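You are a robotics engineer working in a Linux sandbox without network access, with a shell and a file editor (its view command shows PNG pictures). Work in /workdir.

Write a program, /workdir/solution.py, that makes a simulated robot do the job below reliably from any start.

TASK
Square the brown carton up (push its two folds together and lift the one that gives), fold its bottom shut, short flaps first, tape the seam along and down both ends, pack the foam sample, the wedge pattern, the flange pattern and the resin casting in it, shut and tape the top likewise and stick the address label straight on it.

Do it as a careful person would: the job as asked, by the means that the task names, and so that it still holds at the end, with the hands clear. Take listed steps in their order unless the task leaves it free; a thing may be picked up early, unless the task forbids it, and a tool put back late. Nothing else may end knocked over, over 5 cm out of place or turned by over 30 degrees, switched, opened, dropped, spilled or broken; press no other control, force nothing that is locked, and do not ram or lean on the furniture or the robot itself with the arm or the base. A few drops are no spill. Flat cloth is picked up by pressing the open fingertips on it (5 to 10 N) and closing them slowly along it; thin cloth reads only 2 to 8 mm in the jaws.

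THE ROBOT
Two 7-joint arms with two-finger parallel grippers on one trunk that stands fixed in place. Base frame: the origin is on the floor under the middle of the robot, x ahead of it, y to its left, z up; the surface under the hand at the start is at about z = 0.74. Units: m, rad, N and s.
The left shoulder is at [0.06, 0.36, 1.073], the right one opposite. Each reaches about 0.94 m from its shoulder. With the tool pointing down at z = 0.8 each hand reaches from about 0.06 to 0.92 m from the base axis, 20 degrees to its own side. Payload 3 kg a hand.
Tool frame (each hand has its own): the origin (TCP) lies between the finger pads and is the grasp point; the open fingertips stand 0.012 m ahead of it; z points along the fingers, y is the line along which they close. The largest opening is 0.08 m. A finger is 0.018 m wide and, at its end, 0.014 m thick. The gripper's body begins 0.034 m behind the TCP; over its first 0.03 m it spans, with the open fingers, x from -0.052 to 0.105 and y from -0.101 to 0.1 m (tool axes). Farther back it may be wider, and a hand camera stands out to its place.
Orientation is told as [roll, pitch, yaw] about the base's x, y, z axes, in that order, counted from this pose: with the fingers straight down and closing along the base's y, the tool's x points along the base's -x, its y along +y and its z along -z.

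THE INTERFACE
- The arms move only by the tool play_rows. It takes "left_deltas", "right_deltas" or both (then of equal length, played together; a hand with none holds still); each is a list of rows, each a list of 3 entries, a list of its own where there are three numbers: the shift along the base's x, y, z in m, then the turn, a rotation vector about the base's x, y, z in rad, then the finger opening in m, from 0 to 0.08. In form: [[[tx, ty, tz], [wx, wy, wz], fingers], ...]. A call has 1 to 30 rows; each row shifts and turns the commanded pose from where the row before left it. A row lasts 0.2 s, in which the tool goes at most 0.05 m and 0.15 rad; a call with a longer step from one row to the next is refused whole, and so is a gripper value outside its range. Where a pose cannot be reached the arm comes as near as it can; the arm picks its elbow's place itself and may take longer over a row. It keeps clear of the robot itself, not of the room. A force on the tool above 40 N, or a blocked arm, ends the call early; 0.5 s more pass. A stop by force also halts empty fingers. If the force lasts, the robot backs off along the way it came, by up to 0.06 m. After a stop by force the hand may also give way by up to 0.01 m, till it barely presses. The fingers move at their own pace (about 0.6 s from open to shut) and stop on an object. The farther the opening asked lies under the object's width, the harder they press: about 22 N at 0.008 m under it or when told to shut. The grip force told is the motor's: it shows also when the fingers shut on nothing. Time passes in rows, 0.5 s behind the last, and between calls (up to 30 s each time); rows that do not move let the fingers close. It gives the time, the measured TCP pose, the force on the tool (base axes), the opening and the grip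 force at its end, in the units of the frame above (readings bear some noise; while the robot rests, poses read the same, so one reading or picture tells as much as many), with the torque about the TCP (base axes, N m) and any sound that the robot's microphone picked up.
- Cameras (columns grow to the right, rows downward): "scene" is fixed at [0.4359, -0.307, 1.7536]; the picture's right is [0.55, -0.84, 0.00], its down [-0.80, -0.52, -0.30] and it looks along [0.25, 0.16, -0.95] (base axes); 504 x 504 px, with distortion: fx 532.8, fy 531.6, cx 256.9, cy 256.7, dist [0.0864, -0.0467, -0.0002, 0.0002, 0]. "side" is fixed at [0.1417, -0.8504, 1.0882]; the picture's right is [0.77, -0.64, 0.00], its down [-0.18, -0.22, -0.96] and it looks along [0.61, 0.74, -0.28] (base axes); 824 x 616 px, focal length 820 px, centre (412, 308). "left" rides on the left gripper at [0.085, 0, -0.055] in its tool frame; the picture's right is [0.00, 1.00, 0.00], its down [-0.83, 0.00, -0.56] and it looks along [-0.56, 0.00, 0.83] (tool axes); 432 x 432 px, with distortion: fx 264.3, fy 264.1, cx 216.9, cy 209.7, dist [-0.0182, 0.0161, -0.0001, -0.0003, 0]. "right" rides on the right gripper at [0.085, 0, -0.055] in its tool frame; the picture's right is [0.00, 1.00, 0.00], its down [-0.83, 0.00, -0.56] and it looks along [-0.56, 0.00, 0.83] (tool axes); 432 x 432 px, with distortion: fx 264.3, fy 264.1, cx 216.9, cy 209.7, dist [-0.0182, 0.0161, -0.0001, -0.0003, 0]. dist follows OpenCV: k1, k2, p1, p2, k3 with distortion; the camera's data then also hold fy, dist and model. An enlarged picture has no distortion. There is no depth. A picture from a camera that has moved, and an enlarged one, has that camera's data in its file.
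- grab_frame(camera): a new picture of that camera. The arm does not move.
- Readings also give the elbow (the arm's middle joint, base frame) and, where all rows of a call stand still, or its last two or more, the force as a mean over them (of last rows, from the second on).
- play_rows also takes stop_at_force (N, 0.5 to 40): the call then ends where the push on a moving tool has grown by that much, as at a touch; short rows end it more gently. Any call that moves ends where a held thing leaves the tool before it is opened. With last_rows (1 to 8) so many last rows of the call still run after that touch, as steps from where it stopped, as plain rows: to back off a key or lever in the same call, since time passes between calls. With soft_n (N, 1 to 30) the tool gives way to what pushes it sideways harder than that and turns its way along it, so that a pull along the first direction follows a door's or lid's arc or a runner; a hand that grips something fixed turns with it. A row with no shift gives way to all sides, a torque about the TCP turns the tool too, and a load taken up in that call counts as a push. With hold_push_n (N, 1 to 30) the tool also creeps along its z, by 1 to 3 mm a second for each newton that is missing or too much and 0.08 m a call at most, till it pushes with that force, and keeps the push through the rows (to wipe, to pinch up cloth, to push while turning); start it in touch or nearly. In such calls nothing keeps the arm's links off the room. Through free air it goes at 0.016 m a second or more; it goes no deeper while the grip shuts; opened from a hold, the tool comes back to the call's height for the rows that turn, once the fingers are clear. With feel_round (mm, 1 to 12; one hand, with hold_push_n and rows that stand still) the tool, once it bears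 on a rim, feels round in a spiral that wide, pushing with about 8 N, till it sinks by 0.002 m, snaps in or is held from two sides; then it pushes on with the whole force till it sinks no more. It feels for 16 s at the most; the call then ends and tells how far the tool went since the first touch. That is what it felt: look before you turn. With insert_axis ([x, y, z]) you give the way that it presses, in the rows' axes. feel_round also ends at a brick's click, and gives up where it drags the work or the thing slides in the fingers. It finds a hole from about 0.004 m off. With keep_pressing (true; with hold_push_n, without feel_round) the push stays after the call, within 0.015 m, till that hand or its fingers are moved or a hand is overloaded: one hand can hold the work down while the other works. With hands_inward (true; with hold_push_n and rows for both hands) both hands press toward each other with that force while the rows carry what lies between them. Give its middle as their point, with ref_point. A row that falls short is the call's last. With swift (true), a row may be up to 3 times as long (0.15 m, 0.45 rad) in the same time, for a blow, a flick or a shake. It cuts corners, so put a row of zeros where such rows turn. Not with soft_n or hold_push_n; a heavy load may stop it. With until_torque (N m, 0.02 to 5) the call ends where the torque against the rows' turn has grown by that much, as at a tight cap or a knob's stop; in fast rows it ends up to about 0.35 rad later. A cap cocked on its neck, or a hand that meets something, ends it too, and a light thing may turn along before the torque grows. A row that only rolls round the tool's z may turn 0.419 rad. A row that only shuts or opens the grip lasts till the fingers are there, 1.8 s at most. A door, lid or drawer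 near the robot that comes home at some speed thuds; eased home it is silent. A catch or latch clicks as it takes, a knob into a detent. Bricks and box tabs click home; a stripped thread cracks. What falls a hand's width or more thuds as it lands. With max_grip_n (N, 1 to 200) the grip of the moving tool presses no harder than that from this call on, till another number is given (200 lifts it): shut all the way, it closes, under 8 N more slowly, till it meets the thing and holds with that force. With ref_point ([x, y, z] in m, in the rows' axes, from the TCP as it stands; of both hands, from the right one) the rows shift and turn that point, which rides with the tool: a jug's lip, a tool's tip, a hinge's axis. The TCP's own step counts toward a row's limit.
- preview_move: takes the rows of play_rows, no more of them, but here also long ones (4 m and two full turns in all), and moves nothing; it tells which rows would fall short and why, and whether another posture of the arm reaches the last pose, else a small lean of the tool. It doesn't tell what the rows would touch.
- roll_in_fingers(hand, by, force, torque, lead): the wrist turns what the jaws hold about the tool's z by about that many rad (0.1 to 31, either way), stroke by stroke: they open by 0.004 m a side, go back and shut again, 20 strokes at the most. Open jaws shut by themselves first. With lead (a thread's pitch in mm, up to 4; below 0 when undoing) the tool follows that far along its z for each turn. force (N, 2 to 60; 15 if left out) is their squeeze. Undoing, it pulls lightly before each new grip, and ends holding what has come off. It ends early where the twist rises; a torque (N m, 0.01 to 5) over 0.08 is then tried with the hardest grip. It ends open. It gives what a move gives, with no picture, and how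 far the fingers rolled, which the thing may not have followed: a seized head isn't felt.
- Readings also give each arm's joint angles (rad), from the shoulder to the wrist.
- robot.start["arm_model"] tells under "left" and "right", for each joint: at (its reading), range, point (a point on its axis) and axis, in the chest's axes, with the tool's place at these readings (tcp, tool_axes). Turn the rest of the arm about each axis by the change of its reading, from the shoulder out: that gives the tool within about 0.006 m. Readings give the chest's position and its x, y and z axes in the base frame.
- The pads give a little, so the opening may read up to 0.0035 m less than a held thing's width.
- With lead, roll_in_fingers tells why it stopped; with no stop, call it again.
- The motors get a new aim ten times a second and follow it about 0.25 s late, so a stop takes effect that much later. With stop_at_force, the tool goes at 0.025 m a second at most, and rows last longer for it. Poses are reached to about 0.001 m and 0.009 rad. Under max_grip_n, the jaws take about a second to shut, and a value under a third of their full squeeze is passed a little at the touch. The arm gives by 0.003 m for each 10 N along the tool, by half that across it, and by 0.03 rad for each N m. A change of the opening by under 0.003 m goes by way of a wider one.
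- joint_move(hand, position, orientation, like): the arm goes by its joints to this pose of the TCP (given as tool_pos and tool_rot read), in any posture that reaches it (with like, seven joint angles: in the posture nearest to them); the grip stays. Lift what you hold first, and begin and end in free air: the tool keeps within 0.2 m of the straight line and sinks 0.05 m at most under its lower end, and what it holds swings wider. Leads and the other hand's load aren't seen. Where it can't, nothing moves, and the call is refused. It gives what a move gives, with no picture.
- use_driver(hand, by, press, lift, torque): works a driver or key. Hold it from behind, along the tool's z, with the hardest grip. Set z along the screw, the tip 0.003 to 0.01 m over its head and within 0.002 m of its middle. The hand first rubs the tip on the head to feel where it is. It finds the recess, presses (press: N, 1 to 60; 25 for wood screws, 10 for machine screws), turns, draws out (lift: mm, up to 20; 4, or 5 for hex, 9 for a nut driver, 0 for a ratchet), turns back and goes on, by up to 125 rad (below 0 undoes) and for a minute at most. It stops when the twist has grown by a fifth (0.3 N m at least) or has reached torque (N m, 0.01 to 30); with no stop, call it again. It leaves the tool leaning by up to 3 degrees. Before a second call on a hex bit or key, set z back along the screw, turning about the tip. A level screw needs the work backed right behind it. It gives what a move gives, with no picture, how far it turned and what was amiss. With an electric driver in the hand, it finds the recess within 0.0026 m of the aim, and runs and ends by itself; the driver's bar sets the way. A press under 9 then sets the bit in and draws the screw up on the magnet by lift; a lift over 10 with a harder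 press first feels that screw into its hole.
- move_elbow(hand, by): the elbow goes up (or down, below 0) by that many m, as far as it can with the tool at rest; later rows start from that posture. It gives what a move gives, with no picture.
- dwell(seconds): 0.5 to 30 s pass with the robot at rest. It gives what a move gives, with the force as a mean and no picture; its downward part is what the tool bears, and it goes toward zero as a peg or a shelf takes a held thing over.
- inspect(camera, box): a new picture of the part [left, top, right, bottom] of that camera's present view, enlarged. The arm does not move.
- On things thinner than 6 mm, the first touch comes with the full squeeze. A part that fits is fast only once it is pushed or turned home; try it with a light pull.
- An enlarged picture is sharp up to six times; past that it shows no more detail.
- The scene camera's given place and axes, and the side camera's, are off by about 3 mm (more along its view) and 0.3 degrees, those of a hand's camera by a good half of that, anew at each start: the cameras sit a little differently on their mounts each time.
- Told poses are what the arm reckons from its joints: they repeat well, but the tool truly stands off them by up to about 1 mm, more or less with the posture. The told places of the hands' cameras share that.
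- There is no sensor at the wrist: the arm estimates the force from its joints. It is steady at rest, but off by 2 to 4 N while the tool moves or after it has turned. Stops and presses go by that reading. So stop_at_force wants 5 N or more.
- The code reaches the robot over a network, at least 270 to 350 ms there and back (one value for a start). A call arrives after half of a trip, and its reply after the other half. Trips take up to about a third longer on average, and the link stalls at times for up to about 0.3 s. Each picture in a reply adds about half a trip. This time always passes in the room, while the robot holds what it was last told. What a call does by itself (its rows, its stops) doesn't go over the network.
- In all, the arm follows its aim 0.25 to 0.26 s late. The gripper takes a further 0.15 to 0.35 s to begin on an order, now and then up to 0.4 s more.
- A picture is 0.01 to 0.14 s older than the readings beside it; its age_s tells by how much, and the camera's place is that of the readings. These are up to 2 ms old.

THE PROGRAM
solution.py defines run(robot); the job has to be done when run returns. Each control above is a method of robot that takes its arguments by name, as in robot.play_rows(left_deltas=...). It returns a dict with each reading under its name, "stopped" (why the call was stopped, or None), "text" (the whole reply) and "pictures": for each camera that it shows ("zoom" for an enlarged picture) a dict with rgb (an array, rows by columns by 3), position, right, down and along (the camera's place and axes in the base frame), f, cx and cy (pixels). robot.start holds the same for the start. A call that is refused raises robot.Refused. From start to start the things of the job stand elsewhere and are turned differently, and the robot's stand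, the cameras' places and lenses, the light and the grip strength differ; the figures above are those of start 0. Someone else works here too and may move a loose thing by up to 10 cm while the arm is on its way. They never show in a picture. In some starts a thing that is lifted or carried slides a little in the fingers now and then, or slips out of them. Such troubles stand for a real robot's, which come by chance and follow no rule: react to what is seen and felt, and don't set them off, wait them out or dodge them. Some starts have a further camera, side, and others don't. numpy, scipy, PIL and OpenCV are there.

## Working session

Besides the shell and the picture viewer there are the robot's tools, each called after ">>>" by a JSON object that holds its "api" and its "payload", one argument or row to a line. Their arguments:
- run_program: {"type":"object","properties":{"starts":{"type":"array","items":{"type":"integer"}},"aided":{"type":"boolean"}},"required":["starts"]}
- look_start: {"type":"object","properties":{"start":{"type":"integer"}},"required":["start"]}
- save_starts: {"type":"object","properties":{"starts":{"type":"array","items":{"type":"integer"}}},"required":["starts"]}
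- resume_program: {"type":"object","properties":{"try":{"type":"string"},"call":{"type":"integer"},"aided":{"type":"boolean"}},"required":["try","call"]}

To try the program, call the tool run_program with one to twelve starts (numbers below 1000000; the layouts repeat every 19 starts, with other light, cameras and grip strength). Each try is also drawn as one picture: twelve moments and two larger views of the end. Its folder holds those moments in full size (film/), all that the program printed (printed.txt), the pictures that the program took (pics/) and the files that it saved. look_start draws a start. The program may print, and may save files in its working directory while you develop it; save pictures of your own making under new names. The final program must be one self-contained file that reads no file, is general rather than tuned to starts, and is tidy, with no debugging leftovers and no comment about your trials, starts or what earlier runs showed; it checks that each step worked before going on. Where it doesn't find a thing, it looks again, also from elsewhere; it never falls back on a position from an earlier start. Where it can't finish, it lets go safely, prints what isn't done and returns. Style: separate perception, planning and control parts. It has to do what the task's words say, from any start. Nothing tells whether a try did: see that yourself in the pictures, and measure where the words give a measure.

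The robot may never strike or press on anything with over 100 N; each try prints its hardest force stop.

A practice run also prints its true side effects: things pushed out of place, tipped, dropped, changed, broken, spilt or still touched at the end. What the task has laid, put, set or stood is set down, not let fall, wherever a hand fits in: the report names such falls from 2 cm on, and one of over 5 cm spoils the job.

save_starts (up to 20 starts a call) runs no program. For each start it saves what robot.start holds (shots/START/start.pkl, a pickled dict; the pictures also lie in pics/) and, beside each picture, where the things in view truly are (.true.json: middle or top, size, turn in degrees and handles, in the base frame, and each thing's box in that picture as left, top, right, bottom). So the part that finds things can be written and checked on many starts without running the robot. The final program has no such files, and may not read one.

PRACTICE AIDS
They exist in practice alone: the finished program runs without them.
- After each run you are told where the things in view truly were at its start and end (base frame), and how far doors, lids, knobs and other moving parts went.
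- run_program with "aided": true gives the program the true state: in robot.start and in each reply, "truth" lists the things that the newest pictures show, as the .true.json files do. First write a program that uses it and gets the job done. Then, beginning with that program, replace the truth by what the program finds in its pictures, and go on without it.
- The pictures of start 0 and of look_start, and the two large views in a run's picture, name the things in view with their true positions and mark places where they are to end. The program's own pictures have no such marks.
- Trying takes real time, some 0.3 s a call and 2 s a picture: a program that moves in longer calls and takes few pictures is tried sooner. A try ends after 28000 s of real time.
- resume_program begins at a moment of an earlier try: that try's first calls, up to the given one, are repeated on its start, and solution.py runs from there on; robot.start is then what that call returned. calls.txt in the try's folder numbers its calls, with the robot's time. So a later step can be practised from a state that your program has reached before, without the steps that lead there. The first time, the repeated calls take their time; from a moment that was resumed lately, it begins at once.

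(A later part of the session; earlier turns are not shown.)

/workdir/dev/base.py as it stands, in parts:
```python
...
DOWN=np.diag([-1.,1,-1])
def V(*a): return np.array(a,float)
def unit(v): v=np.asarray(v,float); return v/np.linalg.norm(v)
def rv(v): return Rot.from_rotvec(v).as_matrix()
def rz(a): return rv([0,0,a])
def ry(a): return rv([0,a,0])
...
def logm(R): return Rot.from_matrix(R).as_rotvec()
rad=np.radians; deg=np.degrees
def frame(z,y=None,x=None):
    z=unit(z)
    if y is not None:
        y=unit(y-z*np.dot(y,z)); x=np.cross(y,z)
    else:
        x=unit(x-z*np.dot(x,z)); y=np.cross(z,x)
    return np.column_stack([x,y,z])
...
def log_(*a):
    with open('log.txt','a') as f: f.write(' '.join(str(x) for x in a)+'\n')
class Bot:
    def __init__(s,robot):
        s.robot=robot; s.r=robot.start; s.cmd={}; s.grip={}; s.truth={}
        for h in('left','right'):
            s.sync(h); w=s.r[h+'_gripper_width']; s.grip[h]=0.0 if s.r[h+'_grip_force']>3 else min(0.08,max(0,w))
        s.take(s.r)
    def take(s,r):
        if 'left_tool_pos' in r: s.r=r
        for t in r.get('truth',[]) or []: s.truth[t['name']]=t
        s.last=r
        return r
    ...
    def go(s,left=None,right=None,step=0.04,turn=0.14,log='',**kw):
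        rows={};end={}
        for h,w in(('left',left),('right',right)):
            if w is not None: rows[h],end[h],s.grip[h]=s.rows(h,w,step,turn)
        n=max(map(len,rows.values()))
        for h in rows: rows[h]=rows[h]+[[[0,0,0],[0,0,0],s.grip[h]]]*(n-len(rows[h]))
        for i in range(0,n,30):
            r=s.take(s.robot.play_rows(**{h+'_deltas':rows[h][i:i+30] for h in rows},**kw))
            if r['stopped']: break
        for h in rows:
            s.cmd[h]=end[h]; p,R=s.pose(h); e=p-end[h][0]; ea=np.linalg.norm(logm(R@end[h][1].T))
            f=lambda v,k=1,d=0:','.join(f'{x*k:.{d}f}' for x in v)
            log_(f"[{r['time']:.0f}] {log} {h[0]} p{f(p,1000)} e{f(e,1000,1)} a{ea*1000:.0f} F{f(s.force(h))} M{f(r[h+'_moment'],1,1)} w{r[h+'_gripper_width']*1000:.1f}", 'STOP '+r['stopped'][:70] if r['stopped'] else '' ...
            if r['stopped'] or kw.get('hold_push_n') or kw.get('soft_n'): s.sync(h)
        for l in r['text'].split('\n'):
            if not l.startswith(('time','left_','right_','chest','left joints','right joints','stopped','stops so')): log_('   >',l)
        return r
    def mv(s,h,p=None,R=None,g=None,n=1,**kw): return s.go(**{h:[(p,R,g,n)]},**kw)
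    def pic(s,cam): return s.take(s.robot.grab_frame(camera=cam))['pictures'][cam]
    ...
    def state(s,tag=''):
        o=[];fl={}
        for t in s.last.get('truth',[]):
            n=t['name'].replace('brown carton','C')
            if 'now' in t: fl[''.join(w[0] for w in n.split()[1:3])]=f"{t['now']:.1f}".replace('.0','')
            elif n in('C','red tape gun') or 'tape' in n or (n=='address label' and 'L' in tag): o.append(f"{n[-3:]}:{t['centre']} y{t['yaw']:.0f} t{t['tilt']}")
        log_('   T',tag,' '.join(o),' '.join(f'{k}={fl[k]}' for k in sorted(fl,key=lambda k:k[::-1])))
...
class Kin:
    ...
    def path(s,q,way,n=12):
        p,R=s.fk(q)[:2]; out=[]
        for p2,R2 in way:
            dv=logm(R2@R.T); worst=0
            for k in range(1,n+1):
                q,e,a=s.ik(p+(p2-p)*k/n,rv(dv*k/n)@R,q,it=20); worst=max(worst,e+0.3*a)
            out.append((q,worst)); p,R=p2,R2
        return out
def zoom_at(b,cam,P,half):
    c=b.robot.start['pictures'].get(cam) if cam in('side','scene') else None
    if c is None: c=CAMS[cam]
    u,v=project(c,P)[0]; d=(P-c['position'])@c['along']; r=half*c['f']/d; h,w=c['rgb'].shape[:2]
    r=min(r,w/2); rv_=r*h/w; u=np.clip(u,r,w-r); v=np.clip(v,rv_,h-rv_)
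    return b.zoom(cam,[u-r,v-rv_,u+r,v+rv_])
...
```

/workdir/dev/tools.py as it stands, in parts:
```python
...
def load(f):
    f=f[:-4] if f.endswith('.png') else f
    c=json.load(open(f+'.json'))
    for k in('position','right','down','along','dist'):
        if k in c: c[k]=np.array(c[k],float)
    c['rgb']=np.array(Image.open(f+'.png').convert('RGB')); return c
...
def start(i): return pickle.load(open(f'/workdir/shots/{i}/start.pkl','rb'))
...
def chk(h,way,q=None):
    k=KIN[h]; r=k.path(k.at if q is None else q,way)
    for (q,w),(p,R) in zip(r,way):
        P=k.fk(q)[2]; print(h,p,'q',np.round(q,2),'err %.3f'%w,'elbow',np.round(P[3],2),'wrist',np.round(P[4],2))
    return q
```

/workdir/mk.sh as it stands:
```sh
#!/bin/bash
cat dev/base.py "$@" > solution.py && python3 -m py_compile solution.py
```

View /workdir/start0/pics/000_scene.png

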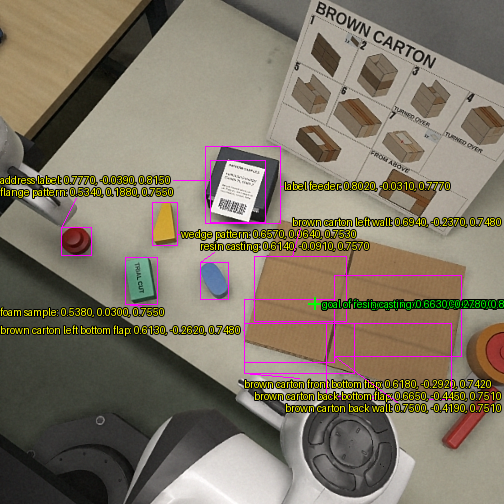

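View /workdir/start0/pics/000_side.png

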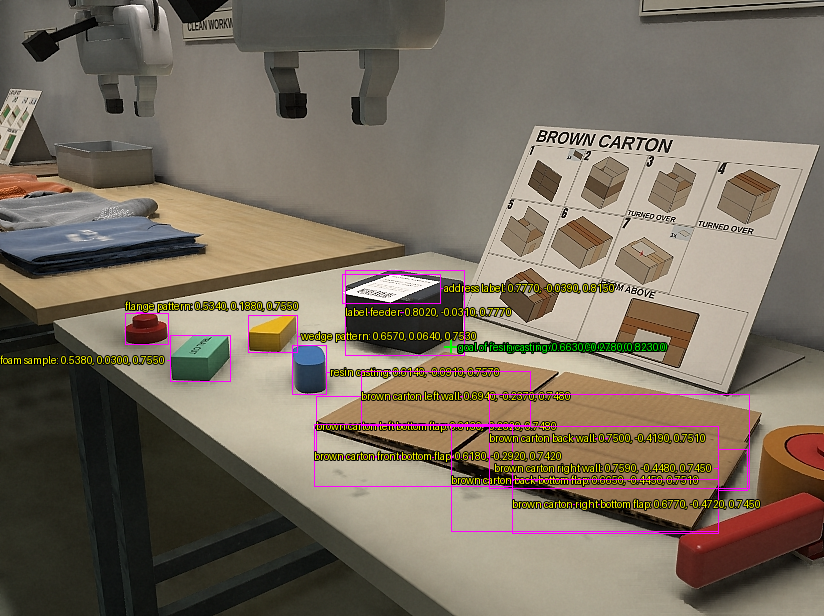

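```bash
cd /workdir && cat tab.py && python3 tab.py; cat runs/009_start3/log.txt | cut -c1-220; ls shots/0 shots/0/*; python3 -c "
import pickle
s=pickle.load(open('shots/3/start.pkl','rb'));print(s.keys())"; cat shots/3/*scene*.true.json 2>/dev/null | head -c 3000
```

```text
import json,glob,pickle
names={}
for i in range(19):
    T={}
    for f in glob.glob(f'shots/{i}/pics/*.true.json'):
        for t in json.load(open(f))['things']: T.setdefault(t['name'],t)
    for n,t in T.items(): names.setdefault(n,{})[i]=t
for n,d in names.items():
    print('==',n,len(d))
    if 'flap' in n or 'wall' in n:
        i=list(d)[0]; print(i,{k:v for k,v in d[i].items() if k not in('name','box')}); continue
    for i,t in d.items(): print(i,t.get('centre',t.get('top')),t.get('size'),t.get('yaw'),t.get('foot_top_z'),t.get('handles',''))
== brown carton 17
0 [0.703, -0.266, 0.742] [0.22, 0.096, 0.004] -73.0 [0.74, 0.743] 
2 [0.575, -0.267, 0.742] [0.22, 0.096, 0.004] -74.0 [0.74, 0.743] 
3 [0.65, -0.22, 0.742] [0.22, 0.096, 0.004] -90.0 [0.74, 0.743] 
4 [0.644, -0.192, 0.742] [0.22, 0.096, 0.004] -88.0 [0.74, 0.743] 
5 [0.485, -0.348, 0.742] [0.22, 0.096, 0.004] -88.0 [0.74, 0.743] 
6 [0.549, -0.25, 0.742] [0.22, 0.096, 0.004] -64.0 [0.74, 0.743] 
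7 [0.697, -0.18, 0.742] [0.22, 0.096, 0.004] -89.0 [0.74, 0.743] 
8 [0.735, -0.179, 0.742] [0.22, 0.096, 0.004] -102.0 [0.74, 0.743] 
9 [0.62, -0.256, 0.742] [0.22, 0.096, 0.004] -110.0 [0.74, 0.743] 
10 [0.693, -0.219, 0.742] [0.22, 0.096, 0.004] -98.0 [0.74, 0.743] 
11 [0.607, -0.253, 0.742] [0.22, 0.096, 0.004] -24.0 [0.74, 0.743] 
12 [0.565, -0.318, 0.742] [0.22, 0.096, 0.004] 26.0 [0.74, 0.743] 
13 [0.688, -0.291, 0.742] [0.22, 0.096, 0.004] -70.0 [0.74, 0.743] 
14 [0.7, -0.22, 0.742] [0.22, 0.096, 0.004] -90.0 [0.74, 0.743] 
15 [0.587, -0.271, 0.742] [0.22, 0.096, 0.004] -74.0 [0.74, 0.743] 
16 [0.693, -0.268, 0.742] [0.22, 0.096, 0.004] -101.0 [0.74, 0.743] 
18 [0.723, -0.175, 0.742] [0.22, 0.096, 0.004] -87.0 [0.74, 0.743] 
== foam sample 19
0 [0.538, 0.03, 0.755] [0.08, 0.045, 0.03] -135.0 [0.74, 0.77] 
1 [0.447, 0.152, 0.755] [0.08, 0.045, 0.03] 104.0 [0.74, 0.77] 
2 [0.578, -0.088, 0.755] [0.08, 0.045, 0.03] 130.0 [0.74, 0.77] 
3 [0.761, -0.072, 0.755] [0.08, 0.045, 0.03] -11.0 [0.74, 0.77] 
4 [0.602, 0.015, 0.755] [0.08, 0.045, 0.03] -94.0 [0.74, 0.77] 
5 [0.446, -0.087, 0.755] [0.08, 0.045, 0.03] 122.0 [0.74, 0.77] 
6 [0.522, 0.171, 0.755] [0.08, 0.045, 0.03] 31.0 [0.74, 0.77] 
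7 [0.58, 0.17, 0.755] [0.08, 0.045, 0.03] -175.0 [0.74, 0.77] 
8 [0.744, 0.281, 0.755] [0.08, 0.045, 0.03] 26.0 [0.74, 0.77] 
9 [0.598, 0.046, 0.755] [0.08, 0.045, 0.03] -85.0 [0.74, 0.77] 
10 [0.825, -0.072, 0.755] [0.08, 0.045, 0.03] 148.0 [0.74, 0.77] 
11 [0.693, -0.075, 0.755] [0.08, 0.045, 0.03] -178.0 [0.74, 0.77] 
12 [0.658, -0.001, 0.755] [0.08, 0.045, 0.03] 74.0 [0.74, 0.77] 
13 [0.554, -0.09, 0.755] [0.08, 0.045, 0.03] 134.0 [0.74, 0.77] 
14 [0.7, 0.036, 0.755] [0.08, 0.045, 0.03] -180.0 [0.74, 0.77] 
15 [0.633, 0.08, 0.755] [0.08, 0.045, 0.03] -27.0 [0.74, 0.77] 
16 [0.665, -0.002, 0.755] [0.08, 0.045, 0.03] 83.0 [0.74, 0.77] 
17 [0.487, 0.183, 0.755] [0.08, 0.045, 0.03] -133.0 [0.74, 0.77] 
18 [0.493, 0.202, 0.755] [0.08, 0.045, 0.03] -91.0 [0.74, 0.77] 
== brown carton inside 19
0 [0.663, -0.278, 0.823] [0.208, 0.148] -73.0 None 
1 [0.683, -0.1, 0.823] [0.208, 0.148] -148.0 None 
2 [0.534, -0.279, 0.823] [0.208, 0.148] -74.0 None 
3 [0.608, -0.22, 0.823] [0.208, 0.148] -90.0 None 
4 [0.602, -0.194, 0.823] [0.208, 0.148] -88.0 None 
5 [0.443, -0.35, 0.823] [0.208, 0.148] -88.0 None 
6 [0.511, -0.269, 0.823] [0.208, 0.148] -64.0 None 
7 [0.655, -0.18, 0.823] [0.208, 0.148] -89.0 None 
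8 [0.694, -0.169, 0.823] [0.208, 0.148] -102.0 None 
9 [0.58, -0.242, 0.823] [0.208, 0.148] -110.0 None 
10 [0.651, -0.213, 0.823] [0.208, 0.148] -98.0 None 
11 [0.59, -0.291, 0.823] [0.208, 0.148] -24.0 None 
12 [0.583, -0.356, 0.823] [0.208, 0.148] 26.0 None 
13 [0.648, -0.305, 0.823] [0.208, 0.148] -70.0 None 
14 [0.658, -0.22, 0.823] [0.208, 0.148] -90.0 None 
15 [0.547, -0.282, 0.823] [0.208, 0.148] -74.0 None 
16 [0.651, -0.26, 0.823] [0.208, 0.148] -101.0 None 
17 [0.471, -0.219, 0.823] [0.208, 0.148] -76.0 None 
18 [0.681, -0.178, 0.823] [0.208, 0.148] -87.0 None 
== wedge pattern 19
0 [0.657, 0.064, 0.753] [0.08, 0.042, 0.026] 43.0 [0.74, 0.766] 
1 [0.499, 0.033, 0.753] [0.08, 0.042, 0.026] 44.0 [0.74, 0.766] 
2 [0.528, 0.148, 0.753] [0.08, 0.042, 0.026] -8.0 [0.74, 0.766] 
3 [0.612, 0.115, 0.753] [0.08, 0.042, 0.026] -134.0 [0.74, 0.766] 
4 [0.624, 0.224, 0.753] [0.08, 0.042, 0.026] 60.0 [0.74, 0.766] 
5 [0.425, 0.083, 0.753] [0.08, 0.042, 0.026] 77.0 [0.74, 0.766] 
6 [0.499, 0.021, 0.753] [0.08, 0.042, 0.026] 85.0 [0.74, 0.766] 
7 [0.756, 0.189, 0.753] [0.08, 0.042, 0.026] -46.0 [0.74, 0.766] 
8 [0.736, -0.001, 0.753] [0.08, 0.042, 0.026] 145.0 [0.74, 0.766] 
9 [0.682, 0.179, 0.753] [0.08, 0.042, 0.026] 58.0 [0.74, 0.766] 
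10 [0.658, 0.228, 0.753] [0.08, 0.042, 0.026] 134.0 [0.74, 0.766] 
11 [0.723, 0.096, 0.753] [0.08, 0.042, 0.026] 31.0 [0.74, 0.766] 
12 [0.485, 0.174, 0.753] [0.08, 0.042, 0.026] 133.0 [0.74, 0.766] 
13 [0.642, 0.123, 0.753] [0.08, 0.042, 0.026] -179.0 [0.74, 0.766] 
14 [0.571, -0.074, 0.753] [0.08, 0.042, 0.026] -175.0 [0.74, 0.766] 
15 [0.472, 0.044, 0.753] [0.08, 0.042, 0.026] -122.0 [0.74, 0.766] 
16 [0.541, 0.074, 0.753] [0.08, 0.042, 0.026] 79.0 [0.74, 0.766] 
17 [0.456, 0.023, 0.753] [0.08, 0.042, 0.026] 113.0 [0.74, 0.766] 
18 [0.601, 0.227, 0.753] [0.08, 0.042, 0.026] 100.0 [0.74, 0.766] 
== flange pattern 19
0 [0.534, 0.188, 0.755] [0.054, 0.054, 0.03] -4.0 [0.74, 0.77] 
1 [0.531, 0.288, 0.755] [0.054, 0.054, 0.03] 111.0 [0.74, 0.77] 
2 [0.616, 0.056, 0.755] [0.054, 0.054, 0.03] 151.0 [0.74, 0.77] 
3 [0.59, -0.012, 0.755] [0.054, 0.054, 0.03] 66.0 [0.74, 0.77] 
4 [0.521, 0.044, 0.755] [0.054, 0.054, 0.03] 62.0 [0.74, 0.77] 
5 [0.553, 0.13, 0.755] [0.054, 0.054, 0.03] -100.0 [0.74, 0.77] 
6 [0.459, -0.069, 0.755] [0.054, 0.054, 0.03] -179.0 [0.74, 0.77] 
7 [0.609, -0.014, 0.755] [0.054, 0.054, 0.03] -12.0 [0.74, 0.77] 
8 [0.635, 0.093, 0.755] [0.054, 0.054, 0.03] 73.0 [0.74, 0.77] 
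9 [0.506, 0.059, 0.755] [0.054, 0.054, 0.03] 170.0 [0.74, 0.77] 
10 [0.791, 0.065, 0.755] [0.054, 0.054, 0.03] 145.0 [0.74, 0.77] 
11 [0.594, -0.051, 0.755] [0.054, 0.054, 0.03] 168.0 [0.74, 0.77] 
12 [0.587, 0.132, 0.755] [0.054, 0.054, 0.03] 5.0 [0.74, 0.77] 
13 [0.468, 0.024, 0.755] [0.054, 0.054, 0.03] -71.0 [0.74, 0.77] 
14 [0.815, -0.07, 0.755] [0.054, 0.054, 0.03] -59.0 [0.74, 0.77] 
15 [0.758, -0.098, 0.755] [0.054, 0.054, 0.03] 125.0 [0.74, 0.77] 
16 [0.729, 0.21, 0.755] [0.054, 0.054, 0.03] 138.0 [0.74, 0.77] 
17 [0.648, 0.163, 0.755] [0.054, 0.054, 0.03] -16.0 [0.74, 0.77] 
18 [0.715, 0.042, 0.755] [0.054, 0.054, 0.03] -83.0 [0.74, 0.77] 
== resin casting 19
0 [0.614, -0.091, 0.757] [0.068, 0.036, 0.034] -116.0 [0.74, 0.774] 
1 [0.627, 0.11, 0.757] [0.068, 0.036, 0.034] -86.0 [0.74, 0.774] 
2 [0.466, -0.011, 0.757] [0.068, 0.036, 0.034] 108.0 [0.74, 0.774] 
3 [0.489, 0.086, 0.757] [0.068, 0.036, 0.034] 122.0 [0.74, 0.774] 
4 [0.609, 0.124, 0.757] [0.068, 0.036, 0.034] -1.0 [0.74, 0.774] 
5 [0.587, -0.048, 0.757] [0.068, 0.036, 0.034] 71.0 [0.74, 0.774] 
6 [0.405, 0.018, 0.757] [0.068, 0.036, 0.034] -61.0 [0.74, 0.774] 
7 [0.638, 0.085, 0.757] [0.068, 0.036, 0.034] 122.0 [0.74, 0.774] 
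8 [0.738, 0.11, 0.757] [0.068, 0.036, 0.034] -134.0 [0.74, 0.774] 
9 [0.402, 0.1, 0.757] [0.068, 0.036, 0.034] 73.0 [0.74, 0.774] 
10 [0.632, -0.018, 0.757] [0.068, 0.036, 0.034] 147.0 [0.74, 0.774] 
11 [0.556, 0.074, 0.757] [0.068, 0.036, 0.034] 2.0 [0.74, 0.774] 
12 [0.459, 0.036, 0.757] [0.068, 0.036, 0.034] -157.0 [0.74, 0.774] 
13 [0.572, 0.027, 0.757] [0.068, 0.036, 0.034] 155.0 [0.74, 0.774] 
14 [0.661, 0.17, 0.757] [0.068, 0.036, 0.034] 141.0 [0.74, 0.774] 
15 [0.563, -0.008, 0.757] [0.068, 0.036, 0.034] -8.0 [0.74, 0.774] 
16 [0.575, -0.079, 0.757] [0.068, 0.036, 0.034] 80.0 [0.74, 0.774] 
17 [0.538, -0.013, 0.757] [0.068, 0.036, 0.034] -109.0 [0.74, 0.774] 
18 [0.721, 0.294, 0.757] [0.068, 0.036, 0.034] -107.0 [0.74, 0.774] 
== address label 19
0 [0.777, -0.039, 0.815] [0.076, 0.114, 0.0] -73.0 [0.814, 0.816] 
1 [0.755, 0.14, 0.815] [0.076, 0.114, 0.0] -90.0 [0.814, 0.816] 
2 [0.729, -0.019, 0.815] [0.076, 0.114, 0.0] -61.0 [0.814, 0.816] 
3 [0.805, 0.04, 0.815] [0.076, 0.114, 0.0] -90.0 [0.814, 0.816] 
4 [0.832, 0.027, 0.815] [0.076, 0.114, 0.0] -90.0 [0.814, 0.816] 
5 [0.675, 0.038, 0.815] [0.076, 0.114, 0.0] -87.0 [0.814, 0.816] 
6 [0.739, -0.031, 0.815] [0.076, 0.114, 0.0] -112.0 [0.814, 0.816] 
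7 [0.832, 0.046, 0.815] [0.076, 0.114, 0.0] -108.0 [0.814, 0.816] 
8 [0.894, 0.089, 0.815] [0.076, 0.114, 0.0] -112.0 [0.814, 0.816] 
9 [0.705, 0.04, 0.815] [0.076, 0.114, 0.0] -90.0 [0.814, 0.816] 
10 [0.885, 0.073, 0.815] [0.076, 0.114, 0.0] -94.0 [0.814, 0.816] 
11 [0.836, -0.044, 0.815] [0.076, 0.114, 0.0] -80.0 [0.814, 0.816] 
12 [0.777, 0.043, 0.815] [0.076, 0.114, 0.0] -62.0 [0.814, 0.816] 
13 [0.763, -0.005, 0.815] [0.076, 0.114, 0.0] -127.0 [0.814, 0.816] 
14 [0.855, 0.04, 0.815] [0.076, 0.114, 0.0] -90.0 [0.814, 0.816] 
15 [0.771, 0.097, 0.815] [0.076, 0.114, 0.0] -99.0 [0.814, 0.816] 
16 [0.873, 0.079, 0.815] [0.076, 0.114, 0.0] -65.0 [0.814, 0.816] 
17 [0.723, 0.022, 0.815] [0.076, 0.114, 0.0] -74.0 [0.814, 0.816] 
18 [0.805, 0.14, 0.815] [0.076, 0.114, 0.0] -90.0 [0.814, 0.816] 
== brown carton left bottom flap 17
0 {'centre': [0.613, -0.262, 0.748], 'handles': [[0.59, -0.296, 0.749]], 'moves': 'turns', 'axis': [0.29, -0.96, 0.03], 'pivot': [0.652, -0.25, 0.748], 'now': 0.0, 'shut_open': [90.0, 0.0]}
== brown carton front bottom flap 18
0 {'centre': [0.618, -0.292, 0.742], 'handles': [[0.577, -0.267, 0.742]], 'moves': 'turns', 'axis': [-0.29, 0.96, 0.0], 'pivot': [0.657, -0.28, 0.742], 'now': 0.0, 'shut_open': [90.0, 0.0]}
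== brown carton back bottom flap 18
0 {'centre': [0.665, -0.445, 0.751], 'handles': [[0.645, -0.488, 0.751]], 'moves': 'turns', 'axis': [0.29, -0.96, 0.0], 'pivot': [0.704, -0.433, 0.751], 'now': 0.0, 'shut_open': [90.0, 0.0]}
== brown carton right bottom flap 16
0 {'centre': [0.677, -0.472, 0.745], 'handles': [[0.639, -0.457, 0.744]], 'moves': 'turns', 'axis': [-0.29, 0.96, -0.03], 'pivot': [0.716, -0.46, 0.745], 'now': -0.0, 'shut_open': [90.0, 0.0]}
== brown carton left wall 19
0 {'centre': [0.694, -0.237, 0.748], 'moves': 'turns', 'axis': [-0.96, -0.29, 0.0], 'pivot': [0.718, -0.313, 0.749], 'now': 2.0, 'shut_open': [90.0, 0.0]}
== brown carton back wall 19
0 {'centre': [0.75, -0.419, 0.751], 'moves': 'turns', 'axis': [-0.96, -0.29, 0.0], 'pivot': [0.782, -0.524, 0.749], 'now': 178.0, 'shut_open': [90.0, 0.0]}
== label feeder 9
0 [0.802, -0.031, 0.777] [0.12, 0.118, 0.075] -73.0 [0.74, 0.815] 
1 [0.781, 0.14, 0.777] [0.12, 0.118, 0.075] -90.0 [0.74, 0.815] 
7 [0.856, 0.038, 0.777] [0.12, 0.118, 0.075] -108.0 [0.74, 0.815] 
9 [0.731, 0.04, 0.777] [0.12, 0.118, 0.075] -90.0 [0.74, 0.815] 
12 [0.8, 0.055, 0.777] [0.12, 0.118, 0.075] -62.0 [0.74, 0.815] 
15 [0.797, 0.093, 0.777] [0.12, 0.118, 0.075] -99.0 [0.74, 0.815] 
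16 [0.897, 0.09, 0.777] [0.12, 0.118, 0.075] -65.0 [0.74, 0.815] 
17 [0.748, 0.029, 0.777] [0.12, 0.118, 0.075] -74.0 [0.74, 0.815] 
18 [0.831, 0.14, 0.777] [0.12, 0.118, 0.075] -90.0 [0.74, 0.815] 
== brown carton right wall 11
0 {'centre': [0.759, -0.448, 0.745], 'moves': 'turns', 'axis': [-0.96, -0.29, 0.0], 'pivot': [0.735, -0.371, 0.743], 'now': 2.0, 'shut_open': [90.0, 0.0]}
== brown carton back top flap 10
1 {'centre': [0.617, -0.296, 0.751], 'handles': [[0.634, -0.323, 0.751]], 'moves': 'turns', 'axis': [0.85, 0.53, 0.0], 'pivot': [0.596, -0.261, 0.751], 'now': 0.0, 'shut_open': [90.0, 0.0]}
== brown carton right top flap 6
1 {'centre': [0.59, -0.308, 0.745], 'handles': [[0.607, -0.336, 0.745]], 'moves': 'turns', 'axis': [-0.85, -0.53, 0.03], 'pivot': [0.568, -0.274, 0.745], 'now': -0.0, 'shut_open': [90.0, 0.0]}
== brown carton front top flap 12
1 {'centre': [0.753, -0.211, 0.742], 'handles': [[0.77, -0.238, 0.742]], 'moves': 'turns', 'axis': [-0.85, -0.53, 0.0], 'pivot': [0.731, -0.176, 0.742], 'now': 0.0, 'shut_open': [90.0, 0.0]}
== brown carton left top flap 13
1 {'centre': [0.776, -0.191, 0.748], 'handles': [[0.793, -0.219, 0.748]], 'moves': 'turns', 'axis': [0.85, 0.53, -0.03], 'pivot': [0.754, -0.157, 0.748], 'now': 0.0, 'shut_open': [90.0, 0.0]}
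[4]  l p650,-92,753 e0.1,-0.2,-0.2 a5 F-3,-1,4 M0.2,-0.5,-0.4 w50.0 
[4]  r p650,-506,762 e0.0,0.5,0.5 a5 F1,2,2 M-0.1,-0.0,0.1 w50.0 
[6]  l p652,-101,753 e2.4,8.0,-0.5 a14 F-4,18,8 M0.4,-0.5,-0.7 w50.0 
[6]  r p649,-499,763 e-1.2,-9.1,1.6 a16 F1,-17,2 M-0.3,0.1,0.1 w50.0 
[11]  l p650,-94,755 e-0.1,0.4,0.0 a5 F-1,1,4 M0.4,-0.2,-0.3 w50.0 
[11]  r p649,-389,907 e-0.8,-0.9,1.1 a5 F0,-2,4 M-0.0,0.1,0.1 w50.0 
   T 72 C:[0.65, -0.219, 0.745] y-90 t2 bb=0 lb=0 rb=-0 bt=0 lt=0 rt=-0 bw=107 lw=73 rw=73
[13]  r p650,-334,913 e-0.1,-0.4,1.9 a6 F0,-2,4 M-0.1,-0.1,0.2 w50.0 
   T 92 C:[0.65, -0.25, 0.746] y-90 t2 bb=0 lb=0 rb=-0 bt=0 lt=0 rt=-0 bw=75.3 lw=104.7 rw=104.7
[14]  l p650,-75,756 e0.1,-0.4,0.4 a4 F-2,-1,5 M0.4,-0.4,-0.3 w50.0 
   T left back C:[0.65, -0.251, 0.742] y-90 t0 bb=0 lb=0 rb=-0 bt=0 lt=0 rt=-0 bw=77.1 lw=102.9 rw=102.9
[16]  l p649,75,854 e-0.6,0.1,-0.7 a6 F-2,-1,4 M0.4,-0.3,-0.3 w50.0 
   T left gone C:[0.65, -0.251, 0.742] y-90 t0 bb=0 fb=0 rb=-0 bt=0 rt=-0 bw=77 lw=103 rw=103
[19]  r p649,-251,886 e-1.0,0.2,-0.2 a3 F0,0,1 M-0.1,0.0,0.2 w50.0 
   T 124 C:[0.65, -0.23, 0.742] y-90 t0 bb=0 fb=0 rb=-0 bt=0 ft=0.1 rt=-0 bw=52.8 lw=127.2 rw=127.3
[22]  r p650,-290,906 e-0.4,0.8,1.6 a3 F2,4,4 M-0.3,0.1,0.1 w50.0 
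   T 108 C:[0.65, -0.229, 0.742] y-90 t0 bb=0 lb=0 rb=-0 bt=0 lt=1.2 rt=-0 bw=68.7 lw=111.3 rw=111.3
[23]  r p650,-311,912 e-0.5,0.8,2.3 a3 F2,4,6 M-0.2,0.1,0.1 w50.0 
   T 100 C:[0.65, -0.229, 0.742] y-90 t0 bb=0 lb=0 rb=-0 bt=0 lt=1.2 rt=-0 bw=76.6 lw=103.4 rw=103.4
[25]  r p650,-334,916 e-0.5,-0.2,3.2 a5 F1,3,9 M-0.2,0.1,0.2 w50.0 
   T 92 C:[0.651, -0.229, 0.742] y-90 t0 bb=0 lb=-0 rb=-0 bt=0 rt=-0 bw=84.9 lw=95.1 rw=95.1
[27]  r p650,-356,916 e-0.5,-0.1,4.1 a5 F-2,2,9 M-0.3,-0.0,0.1 w50.0 
   T 84 C:[0.651, -0.229, 0.742] y-90 t0 bb=0 lb=-0 rb=-0 bt=0 rt=-0 bw=92.7 lw=87.3 rw=87.3
[29]  r p650,-378,913 e-0.3,-1.0,5.0 a4 F-1,2,10 M-0.3,0.1,0.3 w50.0 
   T 76 C:[0.651, -0.229, 0.742] y-90 t0 bb=0 lb=-0 rb=-0 bt=0 rt=-0 bw=100.7 lw=79.3 rw=79.3
[33]  r p655,-216,872 e4.6,-11.9,31.4 a6 F1,4,3 M-0.2,0.1,-0.0 w50.0 STOP stopped in row 18 (right hand): the force on the tool passed its limit
   T 148 C:[0.656, -0.211, 0.742] y-90 t0 bb=0 fb=0.1 lb=-0 rb=-0 bt=-0.1 rt=-0 bw=45 lw=135 rw=135
[35]  r p656,-215,872 e6.2,75.5,-33.1 a7 F-1,0,7 M-0.2,0.0,0.1 w49.8 STOP stopped in row 2 (right hand): the force on the tool passed its limit 
   T 108 C:[0.656, -0.21, 0.742] y-90 t0 bb=0 fb=0.1 lb=-0 rb=-0 bt=-0.1 rt=-0 bw=45 lw=135 rw=135
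[38]  r p656,-218,872 e6.1,-31.8,71.9 a7 F1,2,4 M-0.0,0.0,0.0 w50.0 STOP stopped in row 11 (right hand): the force on the tool passed its limit
   T 164 C:[0.658, -0.213, 0.742] y-90 t0 bb=0 fb=0.1 lb=-0 rb=-0 bt=-0.1 rt=-0 bw=45 lw=135 rw=135
[40]  r p659,-216,871 e8.7,74.4,-33.5 a8 F-1,1,7 M-0.1,0.2,0.2 w50.3 STOP stopped in row 2 (right hand): the force on the tool passed its limit 
   T 108 C:[0.66, -0.211, 0.742] y-89 t0 bb=0 fb=0.1 lb=-0 rb=-0 bt=-0.1 rt=-0 bw=45 lw=135 rw=135
[41]  r p658,-246,900 e-0.5,0.0,-1.3 a5 F1,2,1 M-0.3,0.0,0.1 w50.0 
   T free C:[0.659, -0.212, 0.742] y-89 t0 bb=0 lb=-0 rb=-0 bt=-0.1 lt=1.3 rt=-0 bw=61 lw=119 rw=119
   T later C:[0.659, -0.212, 0.742] y-89 t0 bb=0 lb=-0 rb=0 bt=-0.1 lt=1.3 rt=0 bw=61.1 lw=118.9 rw=118.9
wall 152.22921895980835
shots/0/start.pkl

shots/0:
pics
start.pkl

shots/0/pics:
000_left.json
000_left.png
000_left.true.json
000_right.json
000_right.png
000_right.true.json
000_scene.json
000_scene.png
000_scene.true.json
000_side.json
000_side.png
000_side.true.json
dict_keys(['stopped', 'text', 'time', 'left_tool_pos', 'left_tool_rot', 'left_ft_force', 'left_moment', 'left_gripper_width', 'left_grip_force', 'left_joint angles', 'left_elbow', 'right_tool_pos', 'right_tool_rot', 'right_ft_force', 'right_moment', 'right_gripper_width', 'right_grip_force', 'right_joint angles', 'right_elbow', 'chest position', 'chest axes', 'pictures', 'arm_model'])
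```

```bash
cd /workdir && python3 -c "
import json,glob
for i in (3,14):
  T={}
  for f in glob.glob(f'shots/{i}/pics/*.true.json'):
    for t in json.load(open(f))['things']: T.setdefault(t['name'],t)
  for n,t in T.items():
    if 'carton' in n or 'gun' in n: print({k:v for k,v in t.items() if k not in('box','moves','shut_open')})
"
cat > /tmp/k1.py <<'E'
import sys; sys.path.insert(0,'/workdir/dev')
from tools import *
Z=V(0,0,1); a=V(0,-1,0); b=V(1,0,0)
for cx,cy in((0.45,-0.2),(0.65,-0.22)):
  c=V(cx,cy,0.84)
  for h,s in(('left',1),('right',-1)):
    be=rad(50); R0=frame(-Z*np.cos(be)+s*a*np.sin(be),x=-s*a)
    chk(h,[(c-s*a*0.125+Z*dz,ry(rad(r))@R0) for r,dz in((-45,0.1),(-45,0),(0,0.06),(45,0.03))])
print(KIN['left'].lo,KIN['left'].hi)
E
python3 /tmp/k1.py
```

```text
{'name': 'brown carton', 'centre': [0.65, -0.22, 0.742], 'size': [0.22, 0.096, 0.004], 'yaw': -90.0, 'tilt': 0, 'foot_top_z': [0.74, 0.743]}
{'name': 'brown carton inside', 'top': [0.608, -0.22, 0.823], 'size': [0.208, 0.148], 'yaw': -90.0}
{'name': 'brown carton back bottom flap', 'centre': [0.561, -0.38, 0.751], 'handles': [[0.529, -0.416, 0.751]], 'axis': [0.0, -1.0, 0.0], 'pivot': [0.602, -0.38, 0.751], 'now': 0.0}
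{'name': 'brown carton right bottom flap', 'centre': [0.565, -0.41, 0.745], 'handles': [[0.533, -0.384, 0.744]], 'axis': [0.0, 1.0, -0.03], 'pivot': [0.606, -0.41, 0.745], 'now': -0.0}
{'name': 'brown carton back wall', 'centre': [0.65, -0.38, 0.751], 'axis': [-1.0, 0.0, 0.0], 'pivot': [0.65, -0.49, 0.749], 'now': 178.0}
{'name': 'brown carton right wall', 'centre': [0.65, -0.41, 0.745], 'axis': [-1.0, 0.0, 0.0], 'pivot': [0.65, -0.33, 0.743], 'now': 2.0}
{'name': 'brown carton front bottom flap', 'centre': [0.561, -0.22, 0.742], 'handles': [[0.529, -0.184, 0.742]], 'axis': [0.0, 1.0, 0.0], 'pivot': [0.602, -0.22, 0.742], 'now': 0.0}
{'name': 'brown carton left bottom flap', 'centre': [0.565, -0.19, 0.748], 'handles': [[0.533, -0.216, 0.749]], 'axis': [0.0, -1.0, 0.03], 'pivot': [0.606, -0.19, 0.748], 'now': 0.0}
{'name': 'brown carton back top flap', 'centre': [0.739, -0.38, 0.751], 'handles': [[0.771, -0.38, 0.751]], 'axis': [0.0, 1.0, 0.0], 'pivot': [0.698, -0.38, 0.751], 'now': 0.0}
{'name': 'brown carton right top flap', 'centre': [0.735, -0.41, 0.745], 'handles': [[0.767, -0.41, 0.745]], 'axis': [0.0, -1.0, 0.03], 'pivot': [0.694, -0.41, 0.745], 'now': -0.0}
{'name': 'brown carton left wall', 'centre': [0.65, -0.19, 0.748], 'axis': [-1.0, 0.0, 0.0], 'pivot': [0.65, -0.27, 0.749], 'now': 2.0}
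{'name': 'brown carton', 'centre': [0.7, -0.22, 0.742], 'size': [0.22, 0.096, 0.004], 'yaw': -90.0, 'tilt': 0, 'foot_top_z': [0.74, 0.743]}
{'name': 'brown carton inside', 'top': [0.658, -0.22, 0.823], 'size': [0.208, 0.148], 'yaw': -90.0}
{'name': 'brown carton back bottom flap', 'centre': [0.611, -0.38, 0.751], 'handles': [[0.579, -0.416, 0.751]], 'axis': [0.0, -1.0, 0.0], 'pivot': [0.652, -0.38, 0.751], 'now': 0.0}
{'name': 'brown carton right bottom flap', 'centre': [0.615, -0.41, 0.745], 'handles': [[0.583, -0.384, 0.744]], 'axis': [0.0, 1.0, -0.03], 'pivot': [0.656, -0.41, 0.745], 'now': -0.0}
{'name': 'brown carton back wall', 'centre': [0.7, -0.38, 0.751], 'axis': [-1.0, 0.0, 0.0], 'pivot': [0.7, -0.49, 0.749], 'now': 178.0}
{'name': 'brown carton front bottom flap', 'centre': [0.611, -0.22, 0.742], 'handles': [[0.579, -0.184, 0.742]], 'axis': [0.0, 1.0, 0.0], 'pivot': [0.652, -0.22, 0.742], 'now': 0.0}
{'name': 'brown carton left bottom flap', 'centre': [0.615, -0.19, 0.748], 'handles': [[0.583, -0.216, 0.749]], 'axis': [0.0, -1.0, 0.03], 'pivot': [0.656, -0.19, 0.748], 'now': 0.0}
{'name': 'brown carton right wall', 'centre': [0.7, -0.41, 0.745], 'axis': [-1.0, 0.0, 0.0], 'pivot': [0.7, -0.33, 0.743], 'now': 2.0}
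{'name': 'brown carton left wall', 'centre': [0.7, -0.19, 0.748], 'axis': [-1.0, 0.0, 0.0], 'pivot': [0.7, -0.27, 0.749], 'now': 2.0}
{'name': 'brown carton back top flap', 'centre': [0.789, -0.38, 0.751], 'handles': [[0.821, -0.38, 0.751]], 'axis': [0.0, 1.0, 0.0], 'pivot': [0.748, -0.38, 0.751], 'now': 0.0}
{'name': 'brown carton right top flap', 'centre': [0.785, -0.41, 0.745], 'handles': [[0.817, -0.41, 0.745]], 'axis': [0.0, -1.0, 0.03], 'pivot': [0.744, -0.41, 0.745], 'now': -0.0}
left [ 0.45  -0.075  0.94 ] q [-0.63  1.04  1.33  2.29 -2.82  0.42  0.85] err 0.001 elbow [0.34 0.46 1.22] wrist [0.43 0.12 1.05]
left [ 0.45  -0.075  0.84 ] q [-0.74  1.72  1.21  2.25 -2.86  0.58  0.21] err 0.005 elbow [0.34 0.51 1.  ] wrist [0.42 0.14 0.9 ]
left [ 0.45  -0.075  0.9  ] q [-0.61  1.22  1.18  2.25 -1.46  0.18 -0.08] err 0.000 elbow [0.36 0.47 1.15] wrist [0.44 0.14 0.97]
left [ 0.45  -0.075  0.87 ] q [-0.66  1.53  1.27  2.13 -0.56  0.62 -0.45] err 0.000 elbow [0.36 0.49 1.06] wrist [0.47 0.13 0.95]
right [ 0.45  -0.325  0.94 ] q [ 1.09 -1.09 -1.62  2.96  0.06  0.13 -2.58] err 0.000 elbow [ 0.   -0.65  1.21] wrist [ 0.28 -0.44  1.04]
right [ 0.45  -0.325  0.84 ] q [ 1.32 -1.2  -2.01  2.87 -0.05 -0.01 -2.76] err 0.000 elbow [ 0.05 -0.68  1.15] wrist [ 0.29 -0.43  0.96]
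right [ 0.45  -0.325  0.9  ] q [ 1.34 -0.7  -1.65  2.68  0.23  0.66 -2.02] err 0.000 elbow [ 0.09 -0.58  1.31] wrist [ 0.37 -0.46  1.06]
right [ 0.45  -0.325  0.87 ] q [ 1.83 -0.75 -2.09  2.31  0.17  1.22 -1.43] err 0.000 elbow [ 0.19 -0.58  1.28] wrist [ 0.48 -0.49  1.02]
left [ 0.65  -0.095  0.94 ] q [ 0.15  0.83  0.38  1.8  -0.88 -0.51 -0.68] err 0.000 elbow [0.34 0.29 1.23] wrist [0.55 0.11 0.96]
left [ 0.65  -0.095  0.84 ] q [ 0.13  1.08  0.44  1.73 -0.72 -0.56 -0.98] err 0.000 elbow [0.37 0.29 1.16] wrist [0.53 0.09 0.86]
left [ 0.65  -0.095  0.9  ] q [-0.39  1.32  1.19  1.7  -0.64  0.43 -0.9 ] err 0.000 elbow [0.38 0.41 1.12] wrist [0.58 0.1  0.99]
left [ 0.65  -0.095  0.87 ] q [-0.23  1.44  1.16  1.25 -0.1   1.06 -0.79] err 0.000 elbow [0.39 0.36 1.08] wrist [0.67 0.1  0.98]
right [ 0.65  -0.345  0.94 ] q [ 0.78  0.55 -1.06  2.21  1.8   1.38 -3.29] err 0.000 elbow [ 0.25 -0.27  1.32] wrist [ 0.52 -0.45  1.09]
right [ 0.65  -0.345  0.84 ] q [ 0.65  0.8  -0.91  2.15  1.97  1.48 -3.41] err 0.000 elbow [ 0.31 -0.25  1.26] wrist [ 0.53 -0.45  1.  ]
right [ 0.65  -0.345  0.9  ] q [ 0.64  0.79 -1.01  1.89  1.42  1.63 -2.51] err 0.000 elbow [ 0.31 -0.26  1.26] wrist [ 0.6  -0.46  1.09]
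right [ 0.65  -0.345  0.87 ] q [ 0.32  1.07 -0.82  1.36  1.23  2.09 -1.82] err 0.000 elbow [ 0.37 -0.32  1.17] wrist [ 0.7  -0.49  1.04]
[-2.8623 -1.7279 -2.8623  0.1047 -2.8623 -0.576  -3.6477] [2.8623 1.7279 2.8623 3.0369 2.8623 3.1241 2.0769]
```

```bash
cd /workdir && grep -h '   >' runs/*/log.txt | sort | uniq -c | sort -rn | cut -c1-400 | head -20; grep -h -i 'short' runs/*/printed.txt | cut -c1-400 | head; ls runs/009_start3; head -20 runs/009_start3/calls.txt | cut -c1-200; cat runs/009_start3/printed.txt | head -20 | cut -c1-300
```

```text
      6    > stops so far: 1, the hardest at 43 N
      1    > stopped in row 4 (right hand): the force on the tool changed by as much as was asked; the commanded pose now lies on the row's line, as far along as the tool got
      1    > stopped in row 10 (right hand): the force on the tool changed by as much as was asked; the commanded pose now lies on the row's line, as far along as the tool got
      1    > stopped in row 10 (left hand): the force on the tool changed by as much as was asked; the commanded pose now lies on the row's line, as far along as the tool got
      1    > left hand out of reach, approached as far as the arm can: row 7 (row 7: the arm is stretched; short by 0.004 m and 0.017 rad)
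   > right hand out of reach, approached as far as the arm can: row 5 (row 5: the arm is stretched; short by 0.006 m and 0.017 rad)
   > right hand out of reach, approached as far as the arm can: row 1 (row 1: the arm is stretched; short by 0.011 m and 0.0 rad)
   > right hand out of reach, approached as far as the arm can: row 1 (row 1: the arm is stretched; short by 0.021 m and 0.0 rad)
   > right hand out of reach, approached as far as the arm can: row 1 (row 1: the arm is stretched; short by 0.034 m and 0.0 rad)
   > right hand out of reach, approached as far as the arm can: row 1 (row 1: the arm is stretched; short by 0.033 m and 0.0 rad)
   > right hand out of reach, approached as far as the arm can: row 1 (row 1: the arm is stretched; short by 0.03 m and 0.0 rad)
   > right hand out of reach, approached as far as the arm can: row 1 (row 1: the arm is stretched; short by 0.032 m and 0.0 rad)
calls.txt
film
film.png
log.txt
pics
printed.txt
solution.py
1 4.1 s play_rows
2 6.2 s play_rows
3 11.2 s play_rows
4 13.1 s play_rows
5 14.3 s play_rows
6 16.2 s play_rows
7 18.7 s play_rows
8 19.0 s inspect
9 21.5 s play_rows
10 23.3 s play_rows
11 25.2 s play_rows
12 27.0 s play_rows
13 28.9 s play_rows
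14 33.3 s play_rows
15 33.6 s inspect
16 35.0 s play_rows
17 38.0 s play_rows
18 38.3 s inspect
19 39.8 s play_rows
20 41.0 s play_rows
```

```bash
cd /workdir && python3 - <<'E'
s=open('dev/base.py').read()
s=s.replace("""            if r['stopped']: break
        for h in rows:""","""            short='approached as far' in r['text'] or 'short by' in r['text']
            if r['stopped'] or short: break
        s.short=short
        for h in rows:""")
s=s.replace("if r['stopped'] or kw.get('hold_push_n')","if r['stopped'] or short or kw.get('hold_push_n')")
s=s.replace("""'STOP '+r['stopped'][:70] if r['stopped'] else '')""","""('q'+f(r[h+'_joint angles'],1,1) if s.showq else ''),'STOP '+r['stopped'][:70] if r['stopped'] else '')""")
s=s.replace("class Bot:\n","class Bot:\n    showq=False\n")
s=s.replace("    def mv(s,h,","""    def go2(s,way,step=0.04,turn=0.14,**kw):
        \"\"\"way: list of (left,right) waypoints, played in step with each other\"\"\"
        L=[];R=[];cur=dict(s.cmd)
        for w in way:
            n=w[2] if len(w)>2 else 1; full=[]
            for h,x in zip(('left','right'),w):
                x=tuple(x or ())+(None,)*3; p=cur[h][0] if x[0] is None else x[0]; Rm=cur[h][1] if x[1] is None else x[1]
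                n=max(n,int(np.ceil(max(np.linalg.norm(p-cur[h][0])/step,np.linalg.norm(logm(Rm@cur[h][1].T))/turn)-1e-6)))
                cur[h]=(p,Rm); full.append((p,Rm,x[2]))
            L.append(full[0]+(n,)); R.append(full[1]+(n,))
        return s.go(left=L,right=R,step=step,turn=turn,**kw)
    def mv(s,h,""")
s+='''
Z=V(0,0,1)
import os
def start_no():
    import re
    m=re.search(r'start(\\d+)',os.getcwd()); return int(m.group(1)) if m else -1
def box_frame(b):
    """true centre and axes (a, w, up) of the squared carton"""
    T=b.truth; F=V(*T['brown carton']['centre']); I=V(*T['brown carton inside']['top'])
    ax=[t['axis'] for t in b.last['truth'] if t['name'].endswith('wall')] or [T['brown carton left wall']['axis']]
    up=-unit(V(*ax[0])); y=rad(T['brown carton']['yaw']); a=V(np.cos(y),np.sin(y),0); a=unit(a-up*(a@up)); w=np.cross(a,up)
    if w@(I-F)<0: a,w=-a,-w
    th=rad(T['brown carton left wall']['now'])
    return F+w*(0.00175+0.08*np.sin(th))+a*0.08*np.cos(th),a,w,up
'''
open('dev/base.py','w').write(s)
E
cat > dev/lib1.py <<'E'
TIP=V(-0.009,0,0.012)
def move_item(b,name,to):
    t=b.truth[name]; p=V(*t['centre']); y=(t['yaw']+90)%180-90 if 'flange' not in name else -30
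    if y>45: y-=180
    R=rz(rad(y))@DOWN; p[2]=0.758; q=V(*to,0.759)
    b.go(left=[(p+Z*0.09,R,0.078),(p+Z*0.03,),(p,None,None,3),(p,None,0.0,1)])
    b.go(left=[(p,None,None,2),(p+Z*0.08,),(q+Z*0.08,),(q+Z*0.02,),(q,None,None,3),(q,None,0.078,4),(q+Z*0.08,)])
def square(b,over=119):
    C=b.truth['brown carton']; c=V(*C['centre'][:2],0.74); y=rad(C['yaw']); a=V(np.cos(y),np.sin(y),0)
    def L(tl,sq):
        R=frame(-Z*np.cos(rad(tl))+a*np.sin(rad(tl)),x=-a)
        return c+a*(sq-0.11)+Z*(0.0005+0.018*np.sin(rad(tl)))-R@TIP,R
    RR=frame(-Z,x=a)
    def Rr(th,sq):
        e=V(np.cos(rad(th)),np.sin(rad(th)))
        return c+a*(0.11+(0.16-sq)*e[0])+Z*(0.004+(0.16-sq)*e[1])-RR@TIP,RR
    pL,RL=L(5,-0.008); pR=Rr(2,-0.008)[0]
    b.go(left=[(pL+Z*0.1,RL,0.05),(pL+Z*0.02,),(pL,None,None,3)],right=[(pR+Z*0.1,RR,0.05),(pR+Z*0.02,),(pR,None,None,3)])
    b.go2([(L(5,0),Rr(2,0),2),(L(5,0.009),Rr(2,0.009),3)])
    sq=lambda t:np.interp(t,[10,30,70,90,120],[0.009,0.004,0.002,0.002,0.0015])
    sl=lambda t:np.interp(t,[10,30,50,70,90],[0.009,0.004,0.002,-0.002,-0.018])
    b.go2([(L(np.interp(t,[25,55],[5,25]),sl(t)),Rr(t,sq(t))) for t in [3,4,6,8,11,14,17,20]+list(range(25,91,5))]); b.state('90')
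    b.go(left=[(b.cmd['left'][0]-a*0.03+Z*0.01,),(b.cmd['left'][0]-a*0.11+Z*0.12,)]); b.state('left gone')
    for T in over:
        b.go(right=[Rr(t,sq(t)) for t in np.linspace(94,T,7)]); b.state(str(T))
        b.go(right=[Rr(t,sq(t)) for t in np.linspace(T,90,7)]+[(Rr(90,0)[0]+Z*0.015,None,None,3),(None,None,None,3)]); b.state('free')
        if b.truth['brown carton left wall']['now']>88 or T==over[-1]: break
        if b.truth['brown carton left wall']['now']<80: break
        b.go(right=[(Rr(70,-0.01)[0],),(Rr(70,0.003)[0],)]+[Rr(t,0.002) for t in(75,80,85,90)])
    b.mv('right',b.cmd['right'][0]+a*0.06+Z*0.02)
def clamp_pose(c,a,s,roll,gap,be=50):
    R=rv(-a*roll)@frame(-Z*np.cos(rad(be))+s*a*np.sin(rad(be)),x=-s*a)
    return c-s*a*(0.1135+gap)-R@TIP,R
def quarter(b,c,a,hx,hz,to=None,off=(0,0),r0=-45):
    """c centre; hx,hz half sizes along b and z now; pitch away from the robot"""
    bb=np.cross(Z,a); o=bb*off[0]+Z*off[1]; to=c if to is None else to
    P=lambda p,r,gap,g=None:[clamp_pose(p,a,s,rad(r),gap)+(g,) for s in(1,-1)]
    b.go2([P(c+o+Z*0.1,r0,0.04,0.05),P(c+o,r0,0.03),P(c+o,r0,0.004)+[2],P(c+o,r0,-0.004)+[3]],log='clamp'); b.state('clamped')
    way=[P(c+o+Z*0.015,r0,-0.004)+[2]]
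    for k in np.linspace(0,1,13)[1:]:
        ph=k*np.pi/2; m=c*(1-k)+to*k; m[2]=0.74+hx*np.sin(ph)+hz*np.cos(ph)+0.015
        e=m+rv(-a*ph)@o; way.append(P(e,r0+90*k,-0.004))
    b.go2(way,log='turned'); b.state('turned')
    e=e-Z*0.0155
    b.go2([P(e,r0+90,-0.004)+[3]],log='down'); b.state('down')
    b.go2([P(e,r0+90,0.006)+[3],P(e+Z*0.02,r0+90,0.04)],log='free'); b.state('free')
E
cat > dev/e4.py <<'E'
def main(b,over):
    move_item(b,'foam sample',(0.70,0.22)); move_item(b,'flange pattern',(0.56,0.24))
    square(b,over); c,a,w,up=box_frame(b); log_(c,a,w,up)
    if 'side' in b.robot.start['pictures']: zoom_at(b,'side',c,0.3)
    b.showq=True
    quarter(b,c,a,0.129,0.0835,to=V(0.60,-0.18,0),off=(0,0.01)); log_(box_frame(b))
    if 'side' in b.robot.start['pictures']: zoom_at(b,'side',box_frame(b)[0],0.3)
    for t in b.last['truth']:
        if 'carton' in t['name']: log_({k:v for k,v in t.items() if k in('name','centre','pivot','top')})
def drag(b):
    for N,da,dy in((0.002,0,0),(0.002,0,20),(0.004,0,-20),(0.002,0.06,20)):
        C=b.truth['brown carton']; y=rad(C['yaw']); a=V(np.cos(y),np.sin(y),0); c=V(*C['centre'][:2],0.7525+0.012)+a*(0.10+da)
        R=frame(-Z,y=-a)
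        b.go(right=[(c+Z*0.03,R,0.08),(c+Z*0.002,None,None,3),(None,None,None,2)]); b.go(right=[(c-Z*N,None,None,3),(None,None,None,2)]); b.state('press')
        if dy==0:
            for k in(1,2,0): b.mv('right',c-Z*N+V(0,0.012*k,0),step=0.006); b.state('drag')
        else: b.mv('right',None,rz(rad(dy))@R,turn=0.07); b.state('turn')
        b.mv('right',b.cmd['right'][0]+Z*0.02)
def run(robot):
    t0=time.time(); b=Bot(robot); log_(os.getcwd()); n=start_no()
    if abs(b.truth['brown carton']['yaw']+73)<3: drag(b)
    else: main(b,[119] if n in(3,-1) else [113,117,121])
    log_('wall',time.time()-t0)
E
./mk.sh dev/lib1.py dev/e4.py
```

```text
(no output)
```

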